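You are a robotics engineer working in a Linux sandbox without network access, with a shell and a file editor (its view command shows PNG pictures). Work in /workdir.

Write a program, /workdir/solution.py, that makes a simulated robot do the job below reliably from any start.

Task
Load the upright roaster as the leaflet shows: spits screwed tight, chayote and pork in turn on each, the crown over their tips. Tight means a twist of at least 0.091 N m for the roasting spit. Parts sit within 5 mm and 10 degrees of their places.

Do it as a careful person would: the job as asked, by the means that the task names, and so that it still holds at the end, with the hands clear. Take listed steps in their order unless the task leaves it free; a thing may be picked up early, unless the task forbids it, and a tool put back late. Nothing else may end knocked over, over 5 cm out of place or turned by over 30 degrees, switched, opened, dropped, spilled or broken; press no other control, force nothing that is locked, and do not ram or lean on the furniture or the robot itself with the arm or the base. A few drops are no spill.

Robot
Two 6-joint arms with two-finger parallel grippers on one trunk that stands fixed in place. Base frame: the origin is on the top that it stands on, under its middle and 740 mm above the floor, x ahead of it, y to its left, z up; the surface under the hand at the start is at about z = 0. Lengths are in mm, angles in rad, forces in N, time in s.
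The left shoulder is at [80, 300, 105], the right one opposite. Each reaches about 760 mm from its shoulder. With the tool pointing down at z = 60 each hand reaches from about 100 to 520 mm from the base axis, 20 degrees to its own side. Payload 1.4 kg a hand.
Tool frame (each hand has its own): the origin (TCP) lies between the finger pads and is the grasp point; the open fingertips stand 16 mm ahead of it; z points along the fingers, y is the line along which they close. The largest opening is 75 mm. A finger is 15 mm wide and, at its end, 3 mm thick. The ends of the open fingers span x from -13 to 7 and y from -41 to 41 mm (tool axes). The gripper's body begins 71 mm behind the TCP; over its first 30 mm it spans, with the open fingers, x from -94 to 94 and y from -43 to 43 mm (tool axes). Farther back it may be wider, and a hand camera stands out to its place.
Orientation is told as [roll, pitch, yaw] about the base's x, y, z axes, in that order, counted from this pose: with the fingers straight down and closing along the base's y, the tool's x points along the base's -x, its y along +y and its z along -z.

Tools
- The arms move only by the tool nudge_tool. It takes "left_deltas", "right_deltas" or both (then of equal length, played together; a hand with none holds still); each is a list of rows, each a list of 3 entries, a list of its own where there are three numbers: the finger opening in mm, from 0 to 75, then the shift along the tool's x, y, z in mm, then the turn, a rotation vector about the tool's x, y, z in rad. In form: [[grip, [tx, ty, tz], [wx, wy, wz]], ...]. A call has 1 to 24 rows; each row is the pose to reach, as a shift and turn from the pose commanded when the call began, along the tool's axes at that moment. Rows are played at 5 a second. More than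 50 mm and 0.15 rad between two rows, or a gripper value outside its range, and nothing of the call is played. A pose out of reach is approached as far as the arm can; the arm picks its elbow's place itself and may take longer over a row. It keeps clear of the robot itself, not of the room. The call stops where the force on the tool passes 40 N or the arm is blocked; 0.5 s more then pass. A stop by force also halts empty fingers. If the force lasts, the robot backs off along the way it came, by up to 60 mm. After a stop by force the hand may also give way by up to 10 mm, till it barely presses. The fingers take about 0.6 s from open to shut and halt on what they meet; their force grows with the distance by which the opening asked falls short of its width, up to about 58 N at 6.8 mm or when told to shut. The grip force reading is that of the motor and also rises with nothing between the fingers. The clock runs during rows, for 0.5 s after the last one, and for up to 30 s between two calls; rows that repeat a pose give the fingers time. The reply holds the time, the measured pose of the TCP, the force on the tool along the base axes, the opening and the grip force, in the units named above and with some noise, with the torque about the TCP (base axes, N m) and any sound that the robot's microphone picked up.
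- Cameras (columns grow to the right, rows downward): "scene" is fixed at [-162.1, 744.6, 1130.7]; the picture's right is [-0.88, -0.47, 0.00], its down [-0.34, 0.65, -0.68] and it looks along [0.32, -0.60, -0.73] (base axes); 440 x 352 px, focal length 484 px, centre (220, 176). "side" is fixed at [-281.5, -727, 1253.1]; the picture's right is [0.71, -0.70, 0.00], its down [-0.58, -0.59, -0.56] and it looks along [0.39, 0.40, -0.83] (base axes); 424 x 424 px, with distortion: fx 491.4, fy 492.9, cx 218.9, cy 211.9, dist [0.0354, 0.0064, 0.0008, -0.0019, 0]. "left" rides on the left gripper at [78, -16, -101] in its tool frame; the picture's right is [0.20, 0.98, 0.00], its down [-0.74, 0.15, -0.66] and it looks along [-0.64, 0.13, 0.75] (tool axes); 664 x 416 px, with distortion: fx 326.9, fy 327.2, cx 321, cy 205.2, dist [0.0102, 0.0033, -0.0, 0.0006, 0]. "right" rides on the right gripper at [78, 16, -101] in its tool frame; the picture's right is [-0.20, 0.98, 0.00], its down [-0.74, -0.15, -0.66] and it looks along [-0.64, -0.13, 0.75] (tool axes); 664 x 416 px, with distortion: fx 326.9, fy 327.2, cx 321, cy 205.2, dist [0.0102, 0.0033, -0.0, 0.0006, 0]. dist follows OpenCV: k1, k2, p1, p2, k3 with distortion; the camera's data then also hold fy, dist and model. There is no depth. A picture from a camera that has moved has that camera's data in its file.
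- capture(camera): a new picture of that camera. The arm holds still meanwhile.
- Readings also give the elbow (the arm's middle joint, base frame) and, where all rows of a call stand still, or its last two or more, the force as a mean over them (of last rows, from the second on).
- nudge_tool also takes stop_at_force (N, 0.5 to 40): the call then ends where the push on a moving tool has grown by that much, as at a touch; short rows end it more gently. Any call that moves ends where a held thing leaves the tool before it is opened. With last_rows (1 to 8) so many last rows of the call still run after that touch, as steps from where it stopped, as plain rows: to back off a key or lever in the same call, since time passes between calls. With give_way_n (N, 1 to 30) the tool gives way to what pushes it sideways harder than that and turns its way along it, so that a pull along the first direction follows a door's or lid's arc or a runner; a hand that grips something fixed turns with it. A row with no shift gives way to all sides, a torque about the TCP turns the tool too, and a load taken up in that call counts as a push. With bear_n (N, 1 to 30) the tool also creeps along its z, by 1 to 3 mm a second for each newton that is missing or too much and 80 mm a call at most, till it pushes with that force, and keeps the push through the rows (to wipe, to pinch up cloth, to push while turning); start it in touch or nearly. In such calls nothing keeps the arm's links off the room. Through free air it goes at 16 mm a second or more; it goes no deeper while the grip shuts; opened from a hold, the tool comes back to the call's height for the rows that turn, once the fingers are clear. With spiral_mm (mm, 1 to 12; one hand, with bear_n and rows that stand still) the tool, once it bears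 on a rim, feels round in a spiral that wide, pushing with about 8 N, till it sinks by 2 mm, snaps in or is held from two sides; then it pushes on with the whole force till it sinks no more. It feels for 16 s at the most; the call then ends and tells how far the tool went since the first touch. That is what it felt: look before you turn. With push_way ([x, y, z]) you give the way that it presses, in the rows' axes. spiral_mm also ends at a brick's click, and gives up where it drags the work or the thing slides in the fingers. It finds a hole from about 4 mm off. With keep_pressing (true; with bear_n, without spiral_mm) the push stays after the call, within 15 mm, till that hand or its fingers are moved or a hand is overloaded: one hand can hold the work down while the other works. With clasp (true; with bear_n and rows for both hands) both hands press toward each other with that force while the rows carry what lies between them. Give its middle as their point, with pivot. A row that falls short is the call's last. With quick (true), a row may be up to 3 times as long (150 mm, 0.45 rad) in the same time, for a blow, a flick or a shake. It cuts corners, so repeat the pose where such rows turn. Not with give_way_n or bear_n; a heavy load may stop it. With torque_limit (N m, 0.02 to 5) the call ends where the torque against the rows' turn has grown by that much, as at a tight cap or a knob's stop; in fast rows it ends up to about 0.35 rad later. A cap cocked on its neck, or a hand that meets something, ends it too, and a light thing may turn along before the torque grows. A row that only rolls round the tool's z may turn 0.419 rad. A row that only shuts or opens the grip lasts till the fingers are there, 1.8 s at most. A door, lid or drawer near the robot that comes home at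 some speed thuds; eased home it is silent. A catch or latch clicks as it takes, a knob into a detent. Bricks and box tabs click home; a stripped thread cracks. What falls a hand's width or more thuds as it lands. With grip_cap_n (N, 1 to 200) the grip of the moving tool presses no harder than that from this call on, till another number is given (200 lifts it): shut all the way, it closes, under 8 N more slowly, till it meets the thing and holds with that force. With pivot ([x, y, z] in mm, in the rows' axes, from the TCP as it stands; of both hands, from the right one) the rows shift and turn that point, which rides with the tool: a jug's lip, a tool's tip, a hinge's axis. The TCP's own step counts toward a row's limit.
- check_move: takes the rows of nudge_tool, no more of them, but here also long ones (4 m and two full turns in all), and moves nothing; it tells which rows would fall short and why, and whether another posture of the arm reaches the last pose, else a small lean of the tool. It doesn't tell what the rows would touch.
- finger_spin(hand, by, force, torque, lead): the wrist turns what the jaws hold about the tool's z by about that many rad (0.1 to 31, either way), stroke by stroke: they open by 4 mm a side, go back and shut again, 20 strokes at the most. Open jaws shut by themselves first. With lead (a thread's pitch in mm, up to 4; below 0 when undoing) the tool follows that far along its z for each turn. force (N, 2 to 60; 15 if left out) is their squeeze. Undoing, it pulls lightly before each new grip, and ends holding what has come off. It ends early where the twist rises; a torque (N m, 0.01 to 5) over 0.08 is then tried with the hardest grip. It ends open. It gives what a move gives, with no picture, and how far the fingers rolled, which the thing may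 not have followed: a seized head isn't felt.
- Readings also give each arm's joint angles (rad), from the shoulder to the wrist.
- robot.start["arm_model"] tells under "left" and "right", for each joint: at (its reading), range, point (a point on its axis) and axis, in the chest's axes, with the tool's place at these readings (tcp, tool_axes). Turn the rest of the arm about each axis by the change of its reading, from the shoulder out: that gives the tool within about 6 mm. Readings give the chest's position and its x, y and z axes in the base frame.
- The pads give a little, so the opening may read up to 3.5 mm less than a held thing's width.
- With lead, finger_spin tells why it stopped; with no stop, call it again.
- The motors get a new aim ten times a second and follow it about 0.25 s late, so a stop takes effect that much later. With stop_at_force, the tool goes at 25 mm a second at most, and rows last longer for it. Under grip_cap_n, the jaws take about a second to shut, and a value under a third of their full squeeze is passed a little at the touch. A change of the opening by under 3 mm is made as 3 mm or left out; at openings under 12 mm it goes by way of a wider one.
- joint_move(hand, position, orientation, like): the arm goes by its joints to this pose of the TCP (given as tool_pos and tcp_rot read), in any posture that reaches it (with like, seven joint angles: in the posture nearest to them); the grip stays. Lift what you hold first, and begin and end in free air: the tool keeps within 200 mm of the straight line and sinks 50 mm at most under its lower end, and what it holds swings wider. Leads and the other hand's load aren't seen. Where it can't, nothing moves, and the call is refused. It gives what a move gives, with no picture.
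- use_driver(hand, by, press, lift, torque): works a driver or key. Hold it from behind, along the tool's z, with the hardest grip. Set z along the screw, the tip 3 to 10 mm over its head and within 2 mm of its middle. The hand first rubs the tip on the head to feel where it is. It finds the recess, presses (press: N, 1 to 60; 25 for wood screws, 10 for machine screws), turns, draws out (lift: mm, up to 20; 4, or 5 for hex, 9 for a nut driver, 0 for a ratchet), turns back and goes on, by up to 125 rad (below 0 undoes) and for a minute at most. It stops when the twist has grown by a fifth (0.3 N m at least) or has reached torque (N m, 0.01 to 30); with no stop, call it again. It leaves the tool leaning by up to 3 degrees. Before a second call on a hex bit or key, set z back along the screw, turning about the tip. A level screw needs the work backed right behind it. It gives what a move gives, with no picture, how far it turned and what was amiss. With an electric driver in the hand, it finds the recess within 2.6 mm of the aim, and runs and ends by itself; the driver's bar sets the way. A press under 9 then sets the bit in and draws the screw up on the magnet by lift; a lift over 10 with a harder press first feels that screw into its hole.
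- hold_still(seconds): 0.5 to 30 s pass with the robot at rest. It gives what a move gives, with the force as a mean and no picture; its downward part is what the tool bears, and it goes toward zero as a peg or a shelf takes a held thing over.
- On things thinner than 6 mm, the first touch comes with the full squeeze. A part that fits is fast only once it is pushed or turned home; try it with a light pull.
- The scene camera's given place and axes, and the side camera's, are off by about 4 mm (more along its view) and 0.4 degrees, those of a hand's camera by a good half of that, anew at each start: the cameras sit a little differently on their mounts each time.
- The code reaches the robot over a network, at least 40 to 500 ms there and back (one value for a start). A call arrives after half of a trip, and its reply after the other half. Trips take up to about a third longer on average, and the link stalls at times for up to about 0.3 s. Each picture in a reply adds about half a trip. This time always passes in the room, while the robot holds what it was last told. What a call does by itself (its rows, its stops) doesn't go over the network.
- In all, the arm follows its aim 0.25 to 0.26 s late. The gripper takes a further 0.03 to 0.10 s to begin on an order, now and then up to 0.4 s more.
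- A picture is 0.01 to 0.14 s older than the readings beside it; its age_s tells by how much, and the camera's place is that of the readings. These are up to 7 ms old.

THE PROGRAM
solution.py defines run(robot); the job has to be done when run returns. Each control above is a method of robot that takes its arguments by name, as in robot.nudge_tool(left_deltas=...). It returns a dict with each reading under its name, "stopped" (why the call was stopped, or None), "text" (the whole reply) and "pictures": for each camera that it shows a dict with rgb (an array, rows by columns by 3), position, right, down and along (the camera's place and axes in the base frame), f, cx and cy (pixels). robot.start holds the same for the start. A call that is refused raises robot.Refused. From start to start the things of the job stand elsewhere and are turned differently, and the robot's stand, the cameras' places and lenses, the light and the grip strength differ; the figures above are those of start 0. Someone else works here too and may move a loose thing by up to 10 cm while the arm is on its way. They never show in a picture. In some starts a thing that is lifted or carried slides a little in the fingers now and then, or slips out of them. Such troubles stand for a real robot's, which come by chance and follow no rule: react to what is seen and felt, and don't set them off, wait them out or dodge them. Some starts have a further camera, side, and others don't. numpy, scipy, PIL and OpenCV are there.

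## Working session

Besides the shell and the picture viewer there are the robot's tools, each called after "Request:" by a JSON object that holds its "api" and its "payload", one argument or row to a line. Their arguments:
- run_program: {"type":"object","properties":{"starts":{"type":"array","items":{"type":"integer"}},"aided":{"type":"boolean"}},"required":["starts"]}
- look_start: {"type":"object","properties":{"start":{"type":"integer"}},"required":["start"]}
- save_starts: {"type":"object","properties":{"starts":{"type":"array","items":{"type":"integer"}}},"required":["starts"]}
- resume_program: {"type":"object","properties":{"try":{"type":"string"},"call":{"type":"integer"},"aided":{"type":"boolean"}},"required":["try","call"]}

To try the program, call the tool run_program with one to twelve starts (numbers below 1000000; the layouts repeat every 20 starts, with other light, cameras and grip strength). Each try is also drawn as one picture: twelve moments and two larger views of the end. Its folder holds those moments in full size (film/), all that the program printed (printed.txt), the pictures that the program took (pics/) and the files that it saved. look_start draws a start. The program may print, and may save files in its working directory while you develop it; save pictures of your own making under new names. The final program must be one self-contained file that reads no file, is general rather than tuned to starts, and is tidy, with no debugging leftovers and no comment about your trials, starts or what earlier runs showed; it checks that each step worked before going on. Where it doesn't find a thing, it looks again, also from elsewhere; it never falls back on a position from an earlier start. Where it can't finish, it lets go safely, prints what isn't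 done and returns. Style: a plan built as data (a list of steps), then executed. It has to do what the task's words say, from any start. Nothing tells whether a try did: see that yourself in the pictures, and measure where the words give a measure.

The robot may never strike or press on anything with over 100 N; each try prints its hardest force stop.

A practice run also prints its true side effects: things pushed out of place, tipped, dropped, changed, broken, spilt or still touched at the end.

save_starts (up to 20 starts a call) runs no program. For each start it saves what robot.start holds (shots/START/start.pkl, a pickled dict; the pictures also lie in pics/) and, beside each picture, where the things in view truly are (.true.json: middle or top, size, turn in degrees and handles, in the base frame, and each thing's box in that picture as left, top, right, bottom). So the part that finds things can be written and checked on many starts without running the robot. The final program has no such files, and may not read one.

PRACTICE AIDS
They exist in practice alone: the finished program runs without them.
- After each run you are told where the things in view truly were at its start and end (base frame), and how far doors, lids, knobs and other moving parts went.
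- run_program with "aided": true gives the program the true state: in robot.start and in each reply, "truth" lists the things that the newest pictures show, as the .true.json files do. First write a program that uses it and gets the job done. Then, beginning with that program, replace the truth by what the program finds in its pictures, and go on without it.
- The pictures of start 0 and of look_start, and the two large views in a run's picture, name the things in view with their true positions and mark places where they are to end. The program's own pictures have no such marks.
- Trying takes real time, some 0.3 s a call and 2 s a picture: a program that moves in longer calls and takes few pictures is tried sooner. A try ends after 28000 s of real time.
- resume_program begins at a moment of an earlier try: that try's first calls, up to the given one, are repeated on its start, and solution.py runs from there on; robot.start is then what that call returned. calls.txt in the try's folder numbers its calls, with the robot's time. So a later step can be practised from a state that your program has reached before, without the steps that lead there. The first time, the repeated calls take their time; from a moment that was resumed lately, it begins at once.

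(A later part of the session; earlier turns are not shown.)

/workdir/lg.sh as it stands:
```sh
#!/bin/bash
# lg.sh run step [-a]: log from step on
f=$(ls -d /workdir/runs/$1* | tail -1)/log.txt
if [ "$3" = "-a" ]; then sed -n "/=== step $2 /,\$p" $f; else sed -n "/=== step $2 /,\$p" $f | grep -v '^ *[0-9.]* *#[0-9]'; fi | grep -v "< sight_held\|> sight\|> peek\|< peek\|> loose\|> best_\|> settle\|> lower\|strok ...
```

```bash
cd /workdir && sed -n 345,362p src/g_job.py; cat src/e_room.py; cat src/a_base.py | head -70
```

```text
        offers, (along, _, pitch, roll) = [], Spit.PINCHES
        for spit, arm in itertools.product(spits, self.arms):
            lean = np.arccos(-spit.pinches()[1][..., 2] @ spit.axes[:, 2]) - Spit.STEEPEST
            chosen = np.nonzero((lean < Spit.ROCK) == to_stand)[0]
            ease = np.maximum(lean / (7 * DEG), 0) ** 2 + ((along - 82) / 10) ** 2 if to_stand else 7 + (pitch / 18) ** 2 + np.abs(along - 60) / 20
            costs = (ease + (roll / 7) ** 2)[chosen] + spit.doubt + self.room.costs(arm, *spit.pinches(chosen), (0, 30), PINCH_OPENING, [spit])
            offers += [(costs[i], arm, spit, chosen[i]) for i in np.argsort(costs)[:12] if np.isfinite(costs[i])]
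        return sorted(offers, key=cost_of)

    def reach_rod(self, arm, spit, pinch):
        """Look at a lying spit, and bring the fingertips down beside its rod; to the ground, where that is near."""
        self.site = spit.middle
        p, axes = spit.pinches(pinch)
        self.examine(arm, spit, p + 40 * Z, axes)
        p, axes = spit.pinches(pinch)
        arm.opening = PINCH_OPENING
        self.room.go(arm, p + 30 * Z, axes)
        arm.settle(p + 30 * Z, axes, PINCH)
# ---------------------------------------------------------------- keeping clear
TRAVEL_Z, GUARD, ARMS_APART = 24.0, 8.0, 25.0


class Room:
    """What the hands must keep clear of: balls round the things and the robot, the ground and the leaflet."""

    def __init__(self, arms):
        self.arms, self.roaster, self.ground, self.things = arms, None, None, []
        self.mast = balls(np.outer(np.arange(0, 500, 40), Z), 55.0)

    @property
    def posts(self):
        return np.concatenate([self.mast] + [arm.post for arm in self.arms])

    def other(self, arm):
        return self.arms[arm is self.arms[0]]

    def clutter(self, but=()):
        """Balls round all that is on the table."""
        found = [thing.balls() for thing in [self.roaster, *self.things] if thing is not None and thing not in but]
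        found += [arm.post for arm in self.arms if arm not in but] + ([self.ground.pegs] if self.ground else [])
        return np.concatenate(found + [self.mast])

    def off_leaflet(self, points):
        """How far points are from the leaflet; till that is measured, from a wall behind the roaster."""
        if self.roaster is None:
            return np.full(points.shape[:-1], np.inf)
        leaflet = self.ground.leaflet if self.ground else Leaflet(self.roaster.pos + (FOOT_R + 25) * X)
        x, y, z = np.moveaxis((points - leaflet.pos) @ leaflet.axes, -1, 0)
        ahead = z * np.sin(Leaflet.LEAN - DEG) - x * np.cos(Leaflet.LEAN - DEG)
        return np.maximum(ahead, np.abs(y) - Leaflet.HALF - 4) if self.ground else ahead

    def gaps(self, arm, q, gap, load, but, floor):
        """For each posture, the least distance of the hand and its load from the room, and of the arm from the robot itself.

        With no floor given, the hand is at work: the other arm is parked, the ground's true shape counts,
        and the fingertips and the load may touch it.
        """
        p, axes, joint_axes, joints = arm.chain.links(np.atleast_2d(q))
        hulls, points = hand_shape(round(gap), arm.side)
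        corners = p[:, None] + points @ np.swapaxes(axes, 1, 2)
        ground = self.ground.height(corners, 2.0) - 8 * np.clip(points[:, 2] / TIP_Z, 0, 1) if floor is None else floor
        motor = joints[:, 4, None] + 55 * joint_axes[:, 4, None] * [[-1], [1]]
        held = p[:, None] + load[:, :3] @ np.swapaxes(axes, 1, 2)
        above = np.inf if floor is None else held[..., 2] - floor
        least = np.full((len(p), 2), 50.0)
        least[:, 0] = np.hstack([least, corners[..., 2] - ground, self.off_leaflet(corners), self.off_leaflet(motor) - 45,
                                 np.minimum(above, self.off_leaflet(held)) - load[:, 3]]).min(1)
        other, clutter = self.other(arm), self.clutter([arm, *but])
        other = np.concatenate([other.body(other.parked if floor is None else other.q), other.post]) + [0, 0, 0, ARMS_APART]
        links = np.concatenate([arm.body(np.atleast_2d(q), hand=False), balls(joints[:, 4], 46.0)[:, None]], 1)
        least = np.minimum(least, np.column_stack([between(links[:, -2:], clutter), between(links, np.concatenate([self.mast, other])) + 15]))
        fixed = np.concatenate([clutter, other, arm.post])
        upper = joints[:, 1, None] + (joints[:, 2] - joints[:, 1])[:, None] * np.linspace(0.15, 1, 8)[:, None]
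        local = (np.concatenate([np.broadcast_to(fixed[:, :3], (len(p), len(fixed), 3)), upper], 1) - p[:, None]) @ axes
        radii = np.concatenate([fixed[:, 3], np.full(8, 38.0)])
        own = np.intp(np.arange(len(radii)) >= len(fixed) - len(arm.post))
        for low, high, faces in hulls:
            box = norm(np.maximum(0, np.maximum(low - local, local - high)))
            i, k = np.nonzero(box - radii < least[:, own].clip(0.1))
            inside = (local[i, k] @ faces[:, :3].T + faces[:, 3]).max(1)
            np.minimum.at(least, (i, own[k]), np.where(inside > 0, np.maximum(inside, box[i, k]), inside) - radii[k])
        if len(load):
            i, k = np.nonzero(norm(local - load[:, :3].mean(0)) - radii < 130)
            np.minimum.at(least, (i, own[k]), between(balls(local[i, k], radii[k])[:, None], load))
        return least

    def clearance(self, arm, q, floor=BOARD_Z):
        """For each posture, how far the hand as it is now stays from everything."""
        return (self.gaps(arm, q, max(arm.gap, arm.opening), arm.load, (), floor) - [0, GUARD]).min(1)

    def costs(self, arm, p, axes, lifts, gap, but=()):
        """How awkward it is to work at each pose and at some heights above it; infinite where it can't be done."""
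        cost, way = np.full(p.shape[:-1], np.inf), np.stack([p + lift * Z for lift in lifts])
        q, slack = arm.chain.solve(way, axes)
        slack = slack.min(0)
        good = slack > 0.02
        if good.any():
            parts = np.array_split(q[:, good].reshape(-1, 6), 1 + good.sum() // 100)
            clear, own = np.concatenate([self.gaps(arm, part, gap, NOTHING, but, None) for part in parts]).reshape(len(lifts), -1, 2).min(0).T
            cramp = 0.08 / slack[good] + 8 / np.clip(clear, 1, 15) + (np.maximum(30 - own, 0) / 8) ** 2
            cost[good] = np.where((clear > 2.5) & (own > -5), cramp + arm.reluctance(q[-1, good]), np.inf)
        return cost

    def raised(self, arm, q, rise):
        """A posture above another, the tool swung outward as far as the wrist needs."""
        p, axes = arm.chain.pose(q)
        out = heading(bearing(p - arm.chain.base))
        swings = rot(np.outer(np.arange(0, 50, 6) * DEG, np.cross(out, Z)))
        postures, slack = arm.chain.solve(p + rise * Z, swings @ axes, q)
        return postures[np.argmax(slack > 0.01)] if rise > 0 and slack.max() > 0.01 else q

    def detours(self, arm, start, goal):
        """Ways from one posture to another: straight, then ever higher, then by random postures on the way."""
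        yield []
        heights = arm.chain.pose(np.array([start, goal]))[0][:, 2]
        chance = np.random.default_rng(0)
        for level in (50, 80, 110, 150, 190, 240):
            ends = [self.raised(arm, q, max(level - z, 0)) for q, z in zip((start, goal), heights)]
            yield ends
        for level in (0, 80, 130, 190) * 40:
            ends = [self.raised(arm, q, max(level - z, 0)) for q, z in zip((start, goal), heights)]
            middles = (ends[0] + ends[1]) / 2 + chance.normal(0, 0.35, (30, 6))
            middles = middles[arm.chain.slack(middles) > 0.03]
            if len(middles):
                yield [ends[0], middles[np.argmax(self.clearance(arm, middles))], ends[1]]

    def route(self, arm, goal, margin=16.0):
        """Postures that lead to a goal, as low as is safe."""
        start = arm.q
        ends = self.clearance(arm, [start, goal], floor=TRAVEL_Z) - 1.5
        best, most = None, -0.5 * margin
        for between in self.detours(arm, start, goal) if arm.admits(goal) else ():
            way = [start, *between, goal]
            path = np.concatenate([np.linspace(a, b, 2 + int(np.abs(b - a).max() / 0.025)) for a, b in zip(way, way[1:])])
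            p = arm.chain.pose(path)[0]
            gone = np.cumsum(norm(np.diff(p, axis=0, prepend=p[:1])))
            wanted = np.minimum(margin, np.minimum(ends[0] + 0.1 * gone, ends[1] + 0.1 * (gone[-1] - gone)))
            spare = np.min(self.clearance(arm, path, floor=TRAVEL_Z) - wanted)
            if spare > most and arm.passes(path):
                best, most = [*between, goal], spare
            if most >= 0:
                break
        if best is None:
            arm.shunned.append(goal)
            raise NoWay(f"no clear way for the {arm.name} hand")
        return best

    def travel(self, arm, goal):
        """Go to a posture. Where the robot's command has strayed from ours on the way, bring the two together."""
        arm.sag = np.zeros(6)
        arm.follow(self.route(arm, goal) + [goal] * 2)
        if norm(arm.pose()[0] - arm.chain.pose(goal)[0]) > 6:
            arm.rest()
            arm.follow([goal] * 2)

    def go(self, arm, p, axes):
        q, slack = arm.chain.solve(p, axes)
        if slack < 0:
            raise NoWay(f"the {arm.name} hand doesn't reach there")
        self.travel(arm, q)


"""Load the upright roaster: three spits, four layers of rounds, the crown."""
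import contextlib
import copy
import itertools
import operator
from functools import cached_property, lru_cache

import cv2
import numpy as np
from scipy import ndimage
from scipy.spatial import ConvexHull

# ---------------------------------------------------------------- the parts (mm)
FOOT_R, RIM_Z, FLOOR_Z = 98.0, 22.0, 8.0
STUD_CIRCLE, STUD_R, STUD_H = 52.0, 3.0, 12.0
NUT_R, NUT_H, ROD_R, SPIT_L = 14.0, 22.0, 3.0, 112.0
ROUND_R, ROUND_H, HOLE_R = 20.0, 17.0, 5.0
CROWN_H, KNOB_R, KNOB_Z = 6.5, 12.0, 30.0
BOARD_Z, TABLE_HALF = 10.0, 555.0
MIDDLE = 3  # the crown's place, after those on the studs 0, 1 and 2
TWIST = 0.2  # N m, well over the 0.091 that counts as tight

# ---------------------------------------------------------------- the robot
HANDS = ("left", "right")
JOINTS = [0, 1, 3, 4, 5, 6]
TIP_Z, OPEN, PINCH_OPENING = 16.0, 75.0, 20.0
DOWN = np.diag([-1.0, 1.0, -1.0])
X, Y, Z = np.eye(3)
PAD, PINCH, NOTHING = 10.0 * Z, 11.0 * Z, np.zeros((0, 4))
DEG = np.pi / 180
STROKE_PACE = 6.7  # degrees a row


class Trouble(Exception):
    """A step did not work this time."""


class NoWay(Trouble):
    """No clear way leads to a posture."""


class Missing(Trouble):
    """A thing is not where it was."""


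class Slipped(Trouble):
    """The fingers have lost their hold."""


# ---------------------------------------------------------------- geometry
def norm(v):
    return np.linalg.norm(v, axis=-1)


def unit(v):
    v = np.asarray(v, float)
    return v / np.maximum(norm(v), 1e-12)[..., None]


def skew(v):
    m = np.zeros(v.shape + (3,))
    m[..., 2, 1], m[..., 0, 2], m[..., 1, 0] = v[..., 0], v[..., 1], v[..., 2]
    return m - np.swapaxes(m, -1, -2)


def rot(v):
    """Rotation matrices of rotation vectors."""
    v = np.asarray(v, float)
    a = norm(v)[..., None, None]
    k = skew(unit(v))
```

```bash
cd /workdir && cat src/c_arm.py; ./lg.sh 051_start91 17 -a | head -60
```

```text
# ---------------------------------------------------------------- the arms
def slab(*edges):
    """Corners of a convex piece of the hand, from edges (x, z, least y, greatest y) in tool axes."""
    return np.array([[x, y, z] for x, z, *ys in edges for y in ys], float)


FINGER = (slab((7, 16, 0, 3), (-6, 16, 0, 3), (8, -16, 0, 7), (-43, -16, 0, 7)),
          slab((8, -16, 0, 7), (-43, -16, 0, 7), (9, -54, 0, 26), (9, -68, 0, 26), (-96, -44, 0, 26), (-96, -68, 0, 26)))
SLIDE = slab((8, -60, -48, 48), (-96, -60, -48, 48), (0, -130, -34, 34), (-96, -130, -34, 34))
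CAMERA = slab((76, -100, -23, 23), (92, -85, -23, 23), (107, -102, -23, 23), (90, -120, -23, 23))
BRACKET = slab((-15, -104, -14, 14), (-15, -118, -14, 14), (80, -100, -16, 16), (80, -112, -16, 16))
WRIST = slab((-8, -130, -36, 36), (-80, -130, -36, 36), (-8, -270, -36, 36), (-80, -270, -36, 36))
LEAST_REACH = 150.0
HAND_BALLS = np.array([[-10, 0, -20], [-45, -25, -65], [-45, 25, -65], [-44, 0, -110], [20, 0, -110], [80, 0, -105]])


def fingers(gap):
    return [(part + gap / 2 * Y) * [1, side, 1] for side in (-1, 1) for part in FINGER]


@lru_cache(maxsize=None)
def hand_shape(gap, side):
    """The hand's convex pieces as (lowest corner, highest corner, faces), and points on their edges."""
    parts = fingers(gap) + [SLIDE, WRIST] + [part @ rot(side * 11.6 * DEG * Z) for part in (CAMERA, BRACKET)]
    hulls = [(part.min(0), part.max(0), np.unique(ConvexHull(part).equations.round(4), axis=0)) for part in parts]
    blades = [part[2:4] + t * (part[6:8] - part[2:4]) for part in parts[0:4:2] for t in (0.25, 0.5, 0.75)]
    return hulls, np.concatenate(parts + blades)


class Chain:
    """An arm's kinematics; all methods take whole batches of postures."""

    def __init__(self, model, chest, chest_axes):
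        self.at, self.range = np.array(model["at"])[JOINTS], np.array(model["range"])[JOINTS]
        self.points = np.array(model["point"])[JOINTS] @ chest_axes + chest
        self.axes = unit(np.array(model["axis"])[JOINTS] @ chest_axes)
        self.tcp = np.array(model["tcp"]) @ chest_axes + chest
        self.tool = orthonormal((np.array(model["tool_axes"]) @ chest_axes).T)

    @property
    def base(self):
        return self.points[0]

    def bent(self, offsets, tilt, shift, about):
        """This chain with its joints' zeros off and its base tilted, so placed that at one posture its TCP is off by a shift."""
        chain, turn = copy.copy(self), rot([*tilt, 0])
        chain.at, chain.axes, chain.tool = self.at - offsets, self.axes @ turn.T, turn @ self.tool
        chain.range = np.clip(self.range - offsets[:, None], self.range[:, :1], self.range[:, 1:])
        move = self.pose(about)[0] + shift - turn @ self.pose(about + offsets)[0]
        chain.points, chain.tcp = self.points @ turn.T + move, turn @ self.tcp + move
        return chain

    def links(self, q):
        """TCP, tool axes, and each joint's axis and point."""
        q = np.asarray(q, float)
        turns = rot(self.axes * (q - self.at)[..., None])
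        m, t = np.broadcast_to(np.eye(3), q.shape[:-1] + (3, 3)), np.zeros(q.shape[:-1] + (3,))
        axes, points = [], []
        for i in range(6):
            axes.append(m @ self.axes[i])
            points.append(m @ self.points[i] + t)
            m = m @ turns[..., i, :, :]
            t = points[-1] - m @ self.points[i]
        return m @ self.tcp + t, m @ self.tool, np.stack(axes, -2), np.stack(points, -2)

    def pose(self, q):
        return self.links(q)[:2]

    def guess(self, p, axes):
        wrist = p + axes @ (self.tool.T @ (self.points[5] - self.tcp))
        swing = bearing(wrist - self.base)
        q = np.tile([0.0, 0.3, 1.5, 1.0, np.pi / 2, 0.0], swing.shape + (1,))
        q[..., 0] = self.at[0] + np.sign(self.axes[0, 2]) * (swing - bearing(self.points[5] - self.base))
        closing = np.einsum("...ij,...i->...j", rot(swing[..., None] * Z), axes[..., 1])
        q[..., 5] = np.sign(self.axes[5, 2]) * wrap(bearing(closing) - np.pi / 2)
        return q

    def solve(self, p, axes, q=None):
        """Postures for tool poses, and the slack of each (below 0: out of reach)."""
        shape = np.broadcast_shapes(np.shape(p)[:-1], np.shape(axes)[:-2])
        p, axes = np.broadcast_to(p, shape + (3,)).reshape(-1, 3), np.broadcast_to(axes, shape + (3, 3)).reshape(-1, 3, 3)
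        q = self.guess(p, axes) if q is None else np.array(np.broadcast_to(q, shape + (6,))).reshape(-1, 6)
        busy = np.arange(len(q))
        for _ in range(20):
            tcp, now, a, o = self.links(q[busy])
            error = np.concatenate([p[busy] - tcp, 200 * rotvec(axes[busy] @ np.swapaxes(now, 1, 2))], 1)
            jt = np.concatenate([np.cross(a, tcp[:, None] - o), 200 * a], 2)
            step = np.linalg.solve(jt @ np.swapaxes(jt, 1, 2) + 20 * np.eye(6), jt @ error[..., None])[..., 0]
            q[busy] += step / np.maximum(1, np.abs(step).max(1, keepdims=True) / 0.5)
            busy = busy[norm(error) > 0.1]
            if not len(busy):
                break
        slack = self.slack(q)
        slack[busy] = -1.0
        return q.reshape(shape + (6,)), slack.reshape(shape)

    def slack(self, q):
        """About how many radians postures stay from the joints' ends, from full stretch and from the first axis."""
        _, _, a, o = self.links(q)
        ends = np.minimum(q - self.range[:, 0], self.range[:, 1] - q) - [0, 0, 0.2, 0, 0, 0]
        stretch = norm(np.diff(self.points[1:4], axis=0)).sum() - norm(o[:, 3] - o[:, 1]) - 7
        reach = np.sum(np.cross(a[:, 1], Z) * (o[:, 4] - self.base), 1) - LEAST_REACH
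        return np.minimum(ends.min(1), np.minimum(stretch, reach) / 400)


class Arm:
    """One arm. Postures are joint readings; the chain turns them into true poses, the nominal chain into read ones."""

    LAG = np.array([0.05, 0.16, 0.13, 0.46, 0.48, 0.48]) * DEG

    def __init__(self, link, name):
        self.link, self.name = link, name
        self.side = 1 if name == "left" else -1
        start = link.reading
        self.chain = self.nominal = Chain(start["arm_model"][name], np.array(start["chest position"]), np.array(start["chest axes"]))
        self.lens = View(start["pictures"][name])
        self.seat = self.nominal_seat = self.chain.tool.T @ (self.lens.pos - self.chain.tcp), self.chain.tool.T @ self.lens.axes
        self.gain, self.aim, self.sag = None, self.q, np.zeros(6)
        self.opening, self.held, self.shunned = OPEN, None, []
        self.parked = self.chain.solve(at_height(self.chain.base + [130, self.side * 190, 0], 150), tool_axes(self.side * 55 * DEG, 15 * DEG))[0]

    def read(self, key):
        return np.array(self.link.reading[f"{self.name}_{key}"], float)

    @property
    def q(self):
        roll, pitch, yaw = self.read("tcp_rot")
        axes = rot(yaw * Z) @ rot(pitch * Y) @ rot(roll * X) @ DOWN
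        return self.nominal.solve(self.read("tool_pos"), axes, self.read("joint angles")[JOINTS])[0]

    @property
    def gap(self):
        return float(self.read("finger_gap"))

    @property
    def post(self):
        """Balls round the arm's first joint."""
        return balls(at_height(self.chain.base, 0) + np.outer([20, 55, 100], Z), [46.0, 52.0, 48.0])

    @property
    def load(self):
        """Balls round what the hand holds, in tool axes."""
        return NOTHING if self.held is None else self.held.balls()

    @property
    def loaded(self):
        """Whether the fingers still feel what they took."""
        return self.held is not None and abs(self.gap - self.held.WIDTH) < 5 and self.read("finger_force") > 1

    def pose(self):
        return self.chain.pose(self.q)

    def posture(self, p, axes, near):
        q, slack = self.chain.solve(p, axes, near)
        if np.min(slack) < -0.013:
            raise Trouble(f"the {self.name} hand doesn't reach there")
        return q

    def reluctance(self, q):
        """A cost for postures like those in which something has just gone wrong."""
        return sum(8 * np.exp(-(norm(q - bad) / 0.3) ** 2) for bad in self.shunned)

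    def body(self, q=None, hand=True):
        """Balls round the arm's links."""
        p, axes, _, joints = self.chain.links(self.q if q is None else q)
        t = np.linspace(0, 1, 7)[:, None]
        links = [joints[..., i, None, :] * (1 - t) + joints[..., i + 1, None, :] * t for i in (1, 2)]
        if hand:
            links += [joints[..., 4:, :], p[..., None, :] + HAND_BALLS @ np.swapaxes(axes, -1, -2)]
        centres = np.concatenate(links, -2)
        return np.concatenate([centres, np.full(centres.shape[:-1] + (1,), 46.0)], -1)

    def camera(self, p, axes):
        """The hand camera's place and axes for a tool pose."""
        return p + axes @ self.seat[0], axes @ self.seat[1]

    def place(self, view):
        """Put a picture of this hand where the calibration says that it was taken."""
        view.tool = self.chain.pose(view.q)
        view.pos, view.axes = self.camera(*view.tool)

    def look(self):
        view = View(self.link.picture(self.name), self.gain)
        axes = view.axes @ self.nominal_seat[1].T
        view.q = self.nominal.solve(view.pos - axes @ self.nominal_seat[0], axes, self.q)[0]
        view.gap = self.gap
        view.free = self.finger_mask(view.gap)
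        self.place(view)
        return view

    def finger_mask(self, gap):
        """1 where the camera sees past its own gripper."""
        free = np.ones(self.lens.raw.shape[:2], np.uint8)
        for part in fingers(gap) + [SLIDE]:
            cv2.fillConvexPoly(free, cv2.convexHull(np.int32(np.round(self.lens.pixel((part - self.seat[0]) @ self.seat[1])))), 0)
        return cv2.erode(free, np.ones((7, 7), np.uint8))

    def rows(self, postures):
        """Postures as shifts and turns from the command; the turns run on past a half turn."""
        (p0, axes0), (p, axes) = self.nominal.pose(self.aim), self.nominal.pose(postures)
        turns = rotvec(axes0.T @ axes)
        for before, turn in zip(turns, turns[1:]):
            turn -= 2 * np.pi * unit(turn) * (norm(turn - before) > np.pi)
        return [[float(self.opening), a.tolist(), b.tolist()] for a, b in zip((p - p0) @ axes0, turns)]

    def check(self, postures):
        return self.link.call("check_move", **{self.name + "_deltas": self.rows(postures)})["text"]

    def admits(self, q):
        """Whether the robot's guard against meeting itself admits a posture."""
        return "no clear posture" not in self.check(q[None])

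    def passes(self, path):
        """Whether that guard lets the arm go along a path."""
        return "would meet" not in self.check(path[np.linspace(0, len(path) - 1, 25).astype(int)[1:]])

    def send(self, rows, **options):
        """Play rows. Tells whether a stop that was asked for ended them early."""
        reply = self.link.call("nudge_tool", **{self.name + "_deltas": rows}, **options)
        why = str(reply["stopped"] or "")
        if "left the tool" in why:
            self.aim = self.q
            raise Slipped(f"the {self.name} hand lost its hold")
        if why or "out of reach" in reply["text"]:
            self.rest()
            if "robot's body" in why or "would meet" in reply["text"]:
                self.shunned.append(self.aim)
                raise NoWay(f"the {self.name} arm came too near the rest of the robot")
            if "asked" not in why:
                raise Trouble(f"the {self.name} hand was stopped: {why or 'out of reach'}")
        return bool(why)

    def play(self, postures, **options):
        """Send postures as rows. A light hold may be taken for lost while the fingers still feel it; then the rows go on."""
        lo, hi = self.chain.range.T
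        postures, alarms = np.clip(postures, lo + 0.003, hi - 0.003), 0
        while len(postures):
            part = postures[:24]
            try:
                if self.send(self.rows(part), **options):
                    return True
                self.aim, postures = part[-1], postures[24:]
            except Slipped:
                alarms += 1
                if alarms > 6 or not self.loaded:
                    raise
                postures = postures[np.argmin(norm(part - self.aim)):]
        if self.held is not None and not self.loaded:
            raise Slipped(f"the {self.held.name} is no longer in the {self.name} hand")
        return False

    def follow(self, postures, step=35.0, **options):
        """Play postures, filled in so that no row is too long."""
        rows = [self.aim]
        for q in postures:
            (p0, p1), (a0, a1) = self.chain.pose(np.array([rows[-1], q]))
            n = max(norm(p1 - p0) / step, norm(rotvec(a0.T @ a1)) / 0.12, np.abs(q - rows[-1]).max() / 0.12, 1)
            while True:
                line = np.linspace(rows[-1], q, int(np.ceil(n)) + 1)
                p, axes = self.chain.pose(line)
                if norm(np.diff(p, axis=0)).max() < 48 and norm(rotvec(np.swapaxes(axes[:-1], 1, 2) @ axes[1:])).max() < 0.145:
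                    break
                n += 1
            rows.extend(line[1:])
        return self.play(rows[1:], **options)

    def trace(self, p, axes, rest=1, **options):
        """Lead the tool through close poses, each joint's aim ahead by what its friction holds back."""
        path = [self.q]
        for i in range(0, len(p), 10):
            path.extend(self.posture(p[i:i + 10], axes[i:i + 10], path[-1]))
        path = path[1:] + self.sag + self.LAG * np.tanh(np.diff(path, axis=0) / (0.03 * DEG))
        return self.follow(list(path) + [path[-1]] * rest, step=45.0, **options)

    def line(self, p, axes=None, step=8.0, **options):
        p0, axes0 = self.pose()
        turn = np.zeros(3) if axes is None else rotvec(axes0.T @ axes)
        n = int(np.ceil(max(norm(p - p0) / step, norm(turn) / 0.08, 1)))
        t = np.arange(1, n + 1)[:, None] / n
        return self.trace(p0 + t * (p - p0), axes0 @ rot(t * turn), **options)

    def settle(self, p, axes, point=np.zeros(3), within=1.0):
        """In free air, creep onto a pose till a point of the tool is close to where it should be; its height matters less."""
        for creep in range(6):
            now, now_axes = self.pose()
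            error = now + now_axes @ point - p - axes @ point
            if norm(error * [1, 1, 0.25]) < within + 0.1 * creep:
                break
            if creep:
                self.sag = np.clip(self.sag + 0.4 * (self.posture(p, axes, self.q) - self.q), -DEG, DEG)
            self.line(p + np.clip(error[2], -1.5, 1.5) * (creep > 0) * Z, axes, step=4.0)
        return error

    def lower(self, p, axes, early=6.0, beyond=6.0, force=8.0):
        """Go down to a pose and a little beyond it, feeling for a touch. Tells how far above the pose it came; None without one.

        The joints' friction stops the hand too, but only a touch stops it twice at one height.
        """
        heights = [np.inf]
        while len(heights) < 10:
            far = self.pose()[0][2] > p[2] + early + 2 and len(heights) == 1
            if not (far and self.line(p + early * Z, axes, step=5.0, rest=0, stop_at_force=force + 3)
                    or self.line(p - beyond * Z, axes, step=1.2, stop_at_force=force)):
                return None
            heights.append(self.pose()[0][2] - p[2])
            if heights[-2] - heights[-1] < 1.0:
                break
        return heights[-1]

    def lift(self, rise):
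        """Go straight up, as far as the arm can."""
        p, axes = self.pose()
        rises = np.linspace(0, rise, 12)
        slack = self.chain.solve(p + np.outer(rises, Z), axes, self.q)[1]
        self.line(p + rises[np.cumprod(slack > min(slack[0], 0.005) - 0.002).sum() - 1] * Z)

    def rest(self):
        """Make the pose that the hand has reached its command."""
        self.aim = self.q
        with contextlib.suppress(Trouble):
            self.link.call("joint_move", hand=self.name, position=self.read("tool_pos").tolist(),
                           orientation=self.read("tcp_rot").tolist(), like=self.read("joint angles").tolist())

    def work_fingers(self, openings, newtons=200):
        self.opening = openings[-1]
        self.send([[float(opening), [0, 0, 0], [0, 0, 0]] for opening in openings], grip_cap_n=newtons)

    def grip(self, opening, newtons=200):
        """Open or shut the fingers where they stand; gives the gap."""
        self.work_fingers([opening] * (2 if opening > self.gap else 6), newtons)
        return self.gap


class Link:
    """The robot, with its newest readings."""

    def __init__(self, robot):
        self.robot, self.reading = robot, dict(robot.start)

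    def call(self, control, **arguments):
        try:
            reply = getattr(self.robot, control)(**arguments)
        except self.robot.Refused as refusal:
            raise Trouble(f"{control} was refused: {refusal}") from None
        self.reading.update({k: v for k, v in reply.items() if k != "pictures"})
        return reply

    def picture(self, camera):
        return self.call("capture", camera=camera)["pictures"][camera]


1749.7 === step 17 put a pork round on spit 2 (layer 4) call 1053
1749.7 > slip_on Pork 1
1749.7 > fetch Pork 1
1749.7 > bring_closer [pork @[161.8 -324.9 8.5] tilt0 yaw0,pork @[165.1 -231.2 8.5] tilt0 yaw0] {left,right} 3.83
1749.7 < bring_closer False
1749.7 > take_hold right pork @[165.1 -231.2 8.5] tilt0 yaw0 arr
1749.7 > examine right pork @[165.1 -231.2 8.5] tilt0 yaw0 [165.9 -231.5 46.5] arr
1756.2 #1057 r 16 p [166.7 -229.4 44.6] F [1. -0.6 1.1] Tz 0.00 gap 74.7 0.1 
1756.2 fit 1058_080_pork pork @[163.8 -233.6 8.5] tilt0 yaw0 moved [-1.3 -2.4 0.] turn [0. 0. 0.] share 0.61 vs truth [-0.2 -2.6 -0.5] tilt0 yaw-33
1759.1 #1062 r 3 p [166. -231.3 43.8] F [0.9 1.5 0.7] Tz 0.00 gap 53.8 0.0 
1760.3 #1063 r 2 p [167.6 -232.4 43.5] F [1.7 0.7 0.7] Tz 0.01 gap 53.8 0.1 
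1760.3 < settle [0.7 0.4 0.1]
1762.2 #1064 r 5 {'s': 9.0} p [166.8 -232. 21.] F [0.4 0.3 0.5] Tz 0.01 gap 53.8 0.1 
1764.4 #1065 r 13 {'s': 6.0} p [166.6 -231.8 16.3] F [-0.4 -1. 2.9] Tz 0.03 gap 53.8 0.1 STOP 7 (right hand): touch
1765.4 #1066 joint r p [166.5 -231.9 16.4] F [2.1 0.2 0.6] Tz 0.02 gap 53.8 0.1 
1766.8 #1067 r 9 {'s': 6.0} p [166.5 -232.1 16.4] F [2.2 -0.2 0.3] Tz 0.00 gap 53.8 0.0 STOP 3 (right hand): touch
1767.8 #1068 joint r p [166.5 -232.2 16.4] F [0.4 -0.8 1.] Tz -0.05 gap 53.8 0.1 
1767.8 < lower 1.03
1769.0 #1069 r 2 p [166.4 -232.6 18.] F [0.5 1.2 -1.] Tz -0.02 gap 53.8 0.0 
1769.0 > grasp right pork @[163.8 -233.6 11.5] tilt0 yaw0
1772.0 #1070 r 6 {'grip_cap_n': 3} p [166.5 -232.2 18.6] F [-1.3 0.6 1.] Tz -0.01 gap 39.4 7.1 
1772.0 < take_hold [5,23]
1773.8 #1071 r 5 p [167.1 -232.4 43.2] F [0.1 -1. -0.3] Tz -0.03 gap 39.4 7.0 
1773.8 < fetch right
1773.8 > thread right 1
1773.8 > line_up right 1 12 49.00
1773.8 #1072 check 1 1 right hand would fall short: row 1 (row 1: joint 6 at its end (1 is at the shoulder); short by 179.0 mm and 1.92 rad; another posture of the arm re
1778.5 #1075 r 24 p [213.2 -217.7 162.8] F [-0.8 -0.6 -0.9] Tz -0.04 gap 23.7 0.2 STOP 12 (right hand): the held thing left the tool
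1778.5 < line_up TROUBLE the right hand lost its hold
1778.5 < thread TROUBLE the right hand lost its hold
1778.5 < slip_on TROUBLE the right hand lost its hold
1778.5 > recover
1780.0 #1076 r 2 p [213. -217.6 162.8] F [-0.2 0.4 -0.9] Tz -0.02 gap 33.6 0.1 
1781.4 #1077 r 3 p [213.6 -217.5 176.7] F [-1.2 0.2 -1.7] Tz -0.04 gap 33.6 0.2 
1781.4 > look_round [212.6 -216.6 0.]
1784.8 #1080 r 8 p [192.9 -172.8 208.2] F [0.5 -0.2 1.] Tz -0.02 gap 33.6 0.0 
1789.2 #1084 r 13 p [306.1 -164.5 206.] F [-2.7 0.2 -1.1] Tz 0.00 gap 33.6 0.0 
1789.2 #1086 check 1 1 right hand would fall short: row 1 (row 1: joint 4 at its end (1 is at the shoulder); short by 116.0 mm and 1.798 rad; another posture of the arm r
1795.9 #1088 r 24 p [260.3 -327.6 213.2] F [1.4 0.1 1.3] Tz 0.02 gap 33.6 0.0 
1796.9 #1089 r 1 p [260.3 -327.7 212.9] F [-0.4 -0.2 -0.6] Tz -0.06 gap 33.6 0.1 
1800.6 #1093 r 9 p [317.6 -231.6 173.7] F [-0.6 -1.2 -1.5] Tz -0.02 gap 33.6 0.0 
1803.9 #1097 r 7 p [291. -257.5 239.5] F [0.8 -1. -1.4] Tz 0.02 gap 33.6 0.0 
1803.9 > restock [view1081,view1085,view1090] [212.6 -216.6 0.] 130.00
1803.9 stock pork @[163.5 -325.4 8.5] tilt0 yaw0 share 0.59 vs truth [2.5 -2.4 -0.5] tilt0 yaw45
1803.9 stock pork @[116.9 -179.4 8.5] tilt0 yaw-1 share 0.28 vs truth [-2.1 -0.4 -11.5] tilt90 yaw72
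1803.9 > slip_on Pork 1
1803.9 > fetch Pork 1
1803.9 > bring_closer [pork @[163.5 -325.4 8.5] tilt0 yaw0,pork @[116.9 -179.4 8.5] tilt0 yaw-1] {left,right} 6.17
1803.9 < bring_closer False
1803.9 > take_hold right pork @[163.5 -325.4 8.5] tilt0 yaw0 arr
1803.9 > examine right pork @[163.5 -325.4 8.5] tilt0 yaw0 [164.4 -326.9 46.3] arr
1813.9 #1102 r 24 p [243.5 -449.5 138.3] F [-1.3 -0.3 0.4] Tz 0.02 gap 75.0 0.0 
1816.5 #1103 r 9 p [176.6 -344.9 42.] F [0.1 0.1 0.5] Tz 0.03 gap 75.0 0.0 
1816.5 fit 1104_081_pork pork @[159.3 -325.4 8.5] tilt0 yaw0 moved [-4.2 0. 0.] turn [0. 0. 0.] share 0.63 vs truth [-1.7 -2.4 -0.5] tilt0 yaw45
1819.5 #1108 r 3 p [162. -328.3 41.] F [2. -0.7 1.5] Tz -0.01 gap 54.1 0.1 
1820.7 #1109 r 2 p [160.6 -327.7 42.] F [0.3 0.2 -1.3] Tz 0.02 gap 54.1 0.0 
1820.7 < settle [0.2 -0.5 -0.1]
1822.6 #1110 r 5 {'s': 9.0} p [159.7 -327.1 19.1] F [-0.4 -0.7 1.] Tz 0.01 gap 54.1 0.0 
1824.5 #1111 r 12 {'s': 6.0} p [159.2 -327.2 16.8] F [-0.3 1.8 1.] Tz 0.00 gap 53.9 0.0 STOP 5 (right hand): touch
1825.5 #1112 joint r p [159.2 -327.1 16.9] F [1.6 -0.2 -0.2] Tz -0.01 gap 54.1 0.0 
```

```bash
cd /workdir && for r in runs/04[4-9]_* runs/05*; do n=$(grep -c "< slip_on TROUBLE.*\(lost its hold\|no longer in\)\|< set_spit TROUBLE.*\(lost its hold\|no longer in\)" $r/log.txt 2>/dev/null); [ "$n" != "0" ] && echo -n "$(basename $r):$n "; done; echo; ls -d runs/04[4-9]_* runs/05* | wc -l; grep -h "stock \(pork\|chayo\|crown\).*vs truth.* tilt[1-9][0-9]" runs/04[4-9]_*/log.txt runs/05*/log.txt | awk '{t=$(NF-1); sub("tilt","",t); if (t+0>20) print}' | cut -c1-150 | head -30; ls runs/051_start91/stock*; cat t53.py; W=200 ./lg.sh 051_start82 19 | head -70
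```

```text
044_start40:2 044_start41:1 046_start63:1 046_start64:1 046_start65:1 048_start64:1 048_start65:2 048_start66:1 048_start76:1 050_start73:3 050_start74:1 050_start75:3 051_start80:1 051_start82:4 051_start91:3 
39
 158.1   stock chayo@[215.1  -6.1  16.5] tilt23 yaw-1 share 0.65 vs truth [1.1 0.9 0.5] tilt24 yaw-135
 158.1   stock chayo@[230.9 292.6  17.8] tilt20 yaw-0 share 0.62 vs truth [1.9 3.6 1.8] tilt22 yaw97
 153.7   stock pork @[ 188.1 -156.8   16.3] tilt21 yaw-0 share 0.50 vs truth [-0.9 -0.8  1.3] tilt22 yaw-58
 157.8   stock chayo@[215.6  -5.5  16.8] tilt26 yaw-1 share 0.65 vs truth [1.6 1.5 0.8] tilt24 yaw-135
 157.8   stock chayo@[232.4 293.4  15.2] tilt20 yaw-0 share 0.63 vs truth [ 3.4  4.4 -0.8] tilt22 yaw97
 177.8   stock chayo@[286.9 347.2  17.2] tilt16 yaw0 share 0.66 vs truth [5.9 7.2 2.2] tilt21 yaw161
1246.0     stock chayo@[286.7 348.   14. ] tilt14 yaw0 share 0.58 vs truth [ 5.7  8.  -1. ] tilt21 yaw161
1464.4     stock chayo@[287.3 347.9  14.9] tilt16 yaw0 share 0.63 vs truth [ 6.3  7.9 -0.1] tilt21 yaw161
1568.1     stock chayo@[287.6 347.1  17.8] tilt17 yaw0 share 0.62 vs truth [6.6 7.1 2.8] tilt21 yaw161
1667.1     stock chayo@[287.1 346.7  17.4] tilt13 yaw0 share 0.58 vs truth [6.1 6.7 2.4] tilt21 yaw161
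 165.3   stock pork @[ 187.3 -156.8   12.6] tilt22 yaw0 share 0.59 vs truth [-1.7 -0.8 -2.4] tilt22 yaw-58
 784.6     stock pork @[ 189.  -156.9   14.3] tilt23 yaw-0 share 0.61 vs truth [-0.  -0.9 -0.7] tilt22 yaw-58
1361.3    stock pork @[ 190.4 -156.9   13. ] tilt19 yaw0 share 0.49 vs truth [ 1.4 -0.9 -2. ] tilt22 yaw-58
 166.8   stock chayo@[280.6  93.2  16.1] tilt20 yaw-0 share 0.62 vs truth [0.6 1.2 0.1] tilt23 yaw-65
 562.7     stock chayo@[279.   95.5  13.4] tilt22 yaw0 share 0.52 vs truth [-1.   3.5 -2.6] tilt23 yaw-65
 184.4   stock pork @[ 189.1 -156.6   15.1] tilt21 yaw0 share 0.56 vs truth [ 0.1 -0.6  0.1] tilt22 yaw-58
1420.5     stock pork @[ 188.1 -156.9   14.8] tilt23 yaw0 share 0.62 vs truth [-0.9 -0.9 -0.2] tilt22 yaw-58
2188.0    stock pork @[273.  -52.6   8.5] tilt0 yaw0 share 0.63 vs truth [ 1.   0.4 -0.5] tilt180 yaw13
2535.6    stock pork @[272.3 -53.2   8.5] tilt0 yaw-0 share 0.57 vs truth [ 0.3 -0.2 -0.5] tilt180 yaw13
 187.3   stock chayo@[280.6  93.5  16.5] tilt20 yaw-0 share 0.62 vs truth [0.6 1.5 0.5] tilt23 yaw-65
 154.3   stock chayo@[314.9  -5.3  17. ] tilt19 yaw0 share 0.63 vs truth [1.9 1.7 1. ] tilt24 yaw13
 154.3   stock pork @[ 209.7 -285.1   12.6] tilt25 yaw0 share 0.54 vs truth [ 1.7 -1.1 -3.4] tilt27 yaw-70
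 812.2    stock chayo@[313.4  -5.3  15.2] tilt17 yaw0 share 0.50 vs truth [ 0.4  2.7 -0.8] tilt23 yaw13
 151.6   stock chayo@[174.9 339.1  14.9] tilt25 yaw0 share 0.59 vs truth [-0.1  0.1 -0.1] tilt22 yaw148
 135.9   stock pork @[ 246.6 -388.    15.5] tilt23 yaw2 share 0.56 vs truth [ 1.6 -3.  -1.5] tilt26 yaw91
 832.6     stock pork @[ 246.1 -387.5   15.1] tilt26 yaw-0 share 0.61 vs truth [ 1.1 -2.5 -1.9] tilt26 yaw91
 934.3     stock pork @[ 245.6 -388.9   15.5] tilt25 yaw0 share 0.59 vs truth [ 0.6 -3.9 -1.5] tilt26 yaw91
1031.4     stock pork @[ 245.9 -388.8   14.8] tilt25 yaw-0 share 0.56 vs truth [ 0.9 -3.8 -2.2] tilt26 yaw91
1130.6     stock pork @[ 246.1 -387.9   14.7] tilt24 yaw0 share 0.57 vs truth [ 1.1 -2.9 -2.3] tilt26 yaw91
1220.7     stock pork @[ 245.8 -388.3   14.3] tilt24 yaw0 share 0.57 vs truth [ 0.8 -3.3 -2.7] tilt26 yaw91
runs/051_start91/stock_0182.pkl
runs/051_start91/stock_0871.pkl
runs/051_start91/stock_0985.pkl
runs/051_start91/stock_1098.pkl
runs/051_start91/stock_1178.pkl
runs/051_start91/stock_1286.pkl
runs/051_start91/stock_1392.pkl
runs/051_start91/stock_1487.pkl
runs/051_start91/stock_1577.pkl
runs/051_start91/stock_1640.pkl
runs/051_start91/stock_1676.pkl
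runs/051_start91/stock_1768.pkl
runs/051_start91/stock_1862.pkl
from harness import *
from ds import sheet
import lib
views,a,r,truth=pickle.load(open(sys.argv[1],'rb')); views=[fat(v) for v in views]
c=np.array([float(x) for x in sys.argv[2:4]]+[20.])
rf=lib.refit; F=[]
def refit2(t,v,w,*k):
    x=rf(t,v,w,*k)
    if apart(x.middle,c)<70: F.append(x); print(desc(t),'->',desc(x),'%.2f'%x.share,'overlap %.1f'%min(between(x.balls(),o.balls()) for o in a[3]),[round(borne_out(p(x.pos,x.axes),best_views(x,v,5)),2) for p in x.PARTS])
    return x
lib.refit=refit2
take_stock(views,*a)
x=max(F,key=lambda t:t.share) if F else Spit(c)
ims=[crop(v,c,85,260,[(drawn(x,v),(0,0,255))]) for v in best_views(x,views,5)]
sheet(ims,5)
2453.6 === step 19 put the crown over the tips call 1449
2453.6 > slip_on Crown 3
2453.6 > fetch Crown 3
2453.6 > bring_closer [crown@[501. -242.3 10.] tilt0 yaw75] {left,right} 3.36
2453.6 < bring_closer False
2453.6 > take_hold right crown@[501. -242.3 10.] tilt0 yaw75 arr
2453.6 > examine right crown@[501. -242.3 10.] tilt0 yaw75 [497.5 -238.8 69.7] arr
2466.2 fit 1458_108_crown crown@[499.5 -245.3 13.7] tilt0 yaw75 moved [-1.5 -3. 3.7] turn [0. 0. -0.2] share 0.49 vs truth [-9.5 3.7 3.7] tilt0 yaw-135
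2470.2 OFF right [-6.3 0.3 -5.9] dq [0.2 -0.3 1.7 -0.4 -0.2 -0.7] q [13.3 29.4 82.2 53.8 115. 50.5] slack 0.19
2472.5 < settle [0.4 0.5 0.9]
2476.7 > grasp right crown@[499.5 -245.3 13.7] tilt0 yaw75
2479.3 < take_hold [35,2]
2482.0 < fetch TROUBLE the right hand lost its hold
2482.0 < slip_on TROUBLE the right hand lost its hold
2482.0 > recover
2485.5 > look_round [495.4 -241.4 0.]
2512.5 > restock [view1474,view1478,view1482] [495.4 -241.4 0.] 130.00
2512.5 stock crown@[500.2 -244.4 10.] tilt0 yaw75 share 0.42 vs truth [-7.8 5.6 0.] tilt0 yaw-135
2512.5 < look_round None
2512.5 < recover None
2512.5 > slip_on Crown 3
2512.5 > fetch Crown 3
2512.5 > bring_closer [crown@[500.2 -244.4 10.] tilt0 yaw75] {left,right} 3.50
2512.5 < bring_closer False
2512.5 > take_hold right crown@[500.2 -244.4 10.] tilt0 yaw75 arr
2512.5 > examine right crown@[500.2 -244.4 10.] tilt0 yaw75 [498.9 -249.2 69.7] arr
2519.1 fit 1495_109_crown crown@[498.5 -246.3 13.5] tilt0 yaw75 moved [-1.7 -1.9 3.5] turn [0. 0. -0.] share 0.52 vs truth [-9.5 3.7 3.5] tilt0 yaw-135
2524.1 < settle [1.3 -0.5 0.2]
2528.3 > grasp right crown@[498.5 -246.3 13.5] tilt0 yaw75
2531.0 < take_hold [35,0]
2532.9 < fetch right
2532.9 > thread right 3
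2532.9 > line_up right 3 1 32.00
2539.4 fit 1509_110_crown crown@[398.2 27.1 129.9] tilt7 yaw35 moved [2.8 1.1 0.6] turn [-0.1 -1.9 -0.6] share 0.40 vs truth [0.5 9.2 0.8] tilt9 yaw-174
2539.4 fit 1509_111_roast roast@[390.6 43.3 0.] tilt0 yaw-84 moved [3.2 -2.5 0.] turn [0. 0. 0.6] share 0.32 vs truth [3.6 -2.7 0.] tilt0 yaw-175
2542.2 OFF right [-2.9 -10.7 -6.] dq [-0.2 0.7 -0.5 2.9 1.1 -0.5] q [46.1 30.7 61.3 63.2 95.2 6.5] slack 0.09
2543.9 OFF right [-1.8 -16.2 -6.7] dq [-0.3 0.7 -0.5 3.7 2.7 -0.1] q [46.1 30.3 61.9 62.6 95.1 6.5] slack 0.10
2545.6 OFF right [-1.2 -17. -7.2] dq [-0.3 0.7 -0.4 3.6 3. -0.1] q [46.2 30.2 61.9 62.5 95.1 6.6] slack 0.10
2547.3 OFF right [-0.8 -17.2 -7.3] dq [-0.3 0.7 -0.5 3.7 3. 0.1] q [46.1 30.2 61.8 62.5 95.1 6.5] slack 0.10
2549.0 OFF right [-0.6 -17.5 -7.5] dq [-0.4 0.5 -0.1 3.3 3. -0.1] q [46.2 30. 62.1 62.2 95.1 6.5] slack 0.10
2550.8 OFF right [-0.8 -17.3 -4.6] dq [-0.3 0.4 -0.5 3.7 3. 0.] q [46.2 30.2 61.4 62.6 95.1 6.6] slack 0.09
2550.8 < settle [-1.6 -10.2 -3.3]
2564.8 < lower 10.32
2566.7 > line_up right 3 1 32.00
2569.5 OFF right [-2.5 -3.8 -4.3] dq [-0.1 0.1 0.5 0.7 0.3 0.6] q [43.3 29.5 62.4 61.8 92.5 4.6] slack 0.09
2571.9 fit 1530_112_crown crown@[401.2 21.7 128.5] tilt3 yaw36 moved [0.6 -0.5 1.4] turn [3. -3.2 0.7] share 0.25 vs truth [-1.5 11.1 2.4] tilt12 yaw-175
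2571.9 < line_up TROUBLE the crown doesn't sit in the hand as it should
2571.9 < thread TROUBLE the crown doesn't sit in the hand as it should
2571.9 < slip_on TROUBLE the crown doesn't sit in the hand as it should
2571.9 > recover
2571.9 > unload right
2574.3 > put_aside right {}
2574.3 < best_spot [0.72,crown@[350. -164.7 10.] tilt0 yaw0]
2574.3 > lay_down right crown@[350. -164.7 10.] tilt0 yaw0
2579.6 fit 1536_113_crown crown@[343.9 -165.5 36.6] tilt1 yaw-0 moved [-0.9 -0.5 2.4] turn [-1.1 -1.8 -1.] share 0.26 vs truth [5.7 7.9 2.5] tilt12 yaw151
2583.0 OFF right [-4.9 0.6 -2.7] dq [0.1 0. 0.3 0.7 -0.6 0.5] q [28.5 -2.2 124.1 33.4 101.6 22.5] slack 0.42
2584.3 OFF right [-5. -0.5 -2.9] dq [0.1 -0.2 0.6 0.4 -0.5 -0.1] q [28.5 -2.1 123.8 33.3 101.7 22.5] slack 0.43
2584.3 < settle [-0.4 -0.3 -1.9]
2592.8 < lower 2.29
2596.2 < let_go crown@[351.2 -165.3 12.3] tilt0 yaw-0
2596.2 > follow_roaster
2623.3 < follow_roaster None
2623.3 > look_round [390.6 43.3 0.]
2655.0 > restock [view1574,view1578,view1582] [390.6 43.3 0.] 130.00
2655.0 < recover None
2655.0 > slip_on Crown 3
2655.0 > fetch Crown 3
2655.0 > bring_closer [crown@[351.2 -165.3 10.] tilt0 yaw0] {left,right} 4.10
2655.0 < bring_closer False
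2655.0 > take_hold right crown@[351.2 -165.3 10.] tilt0 yaw0 arr
```

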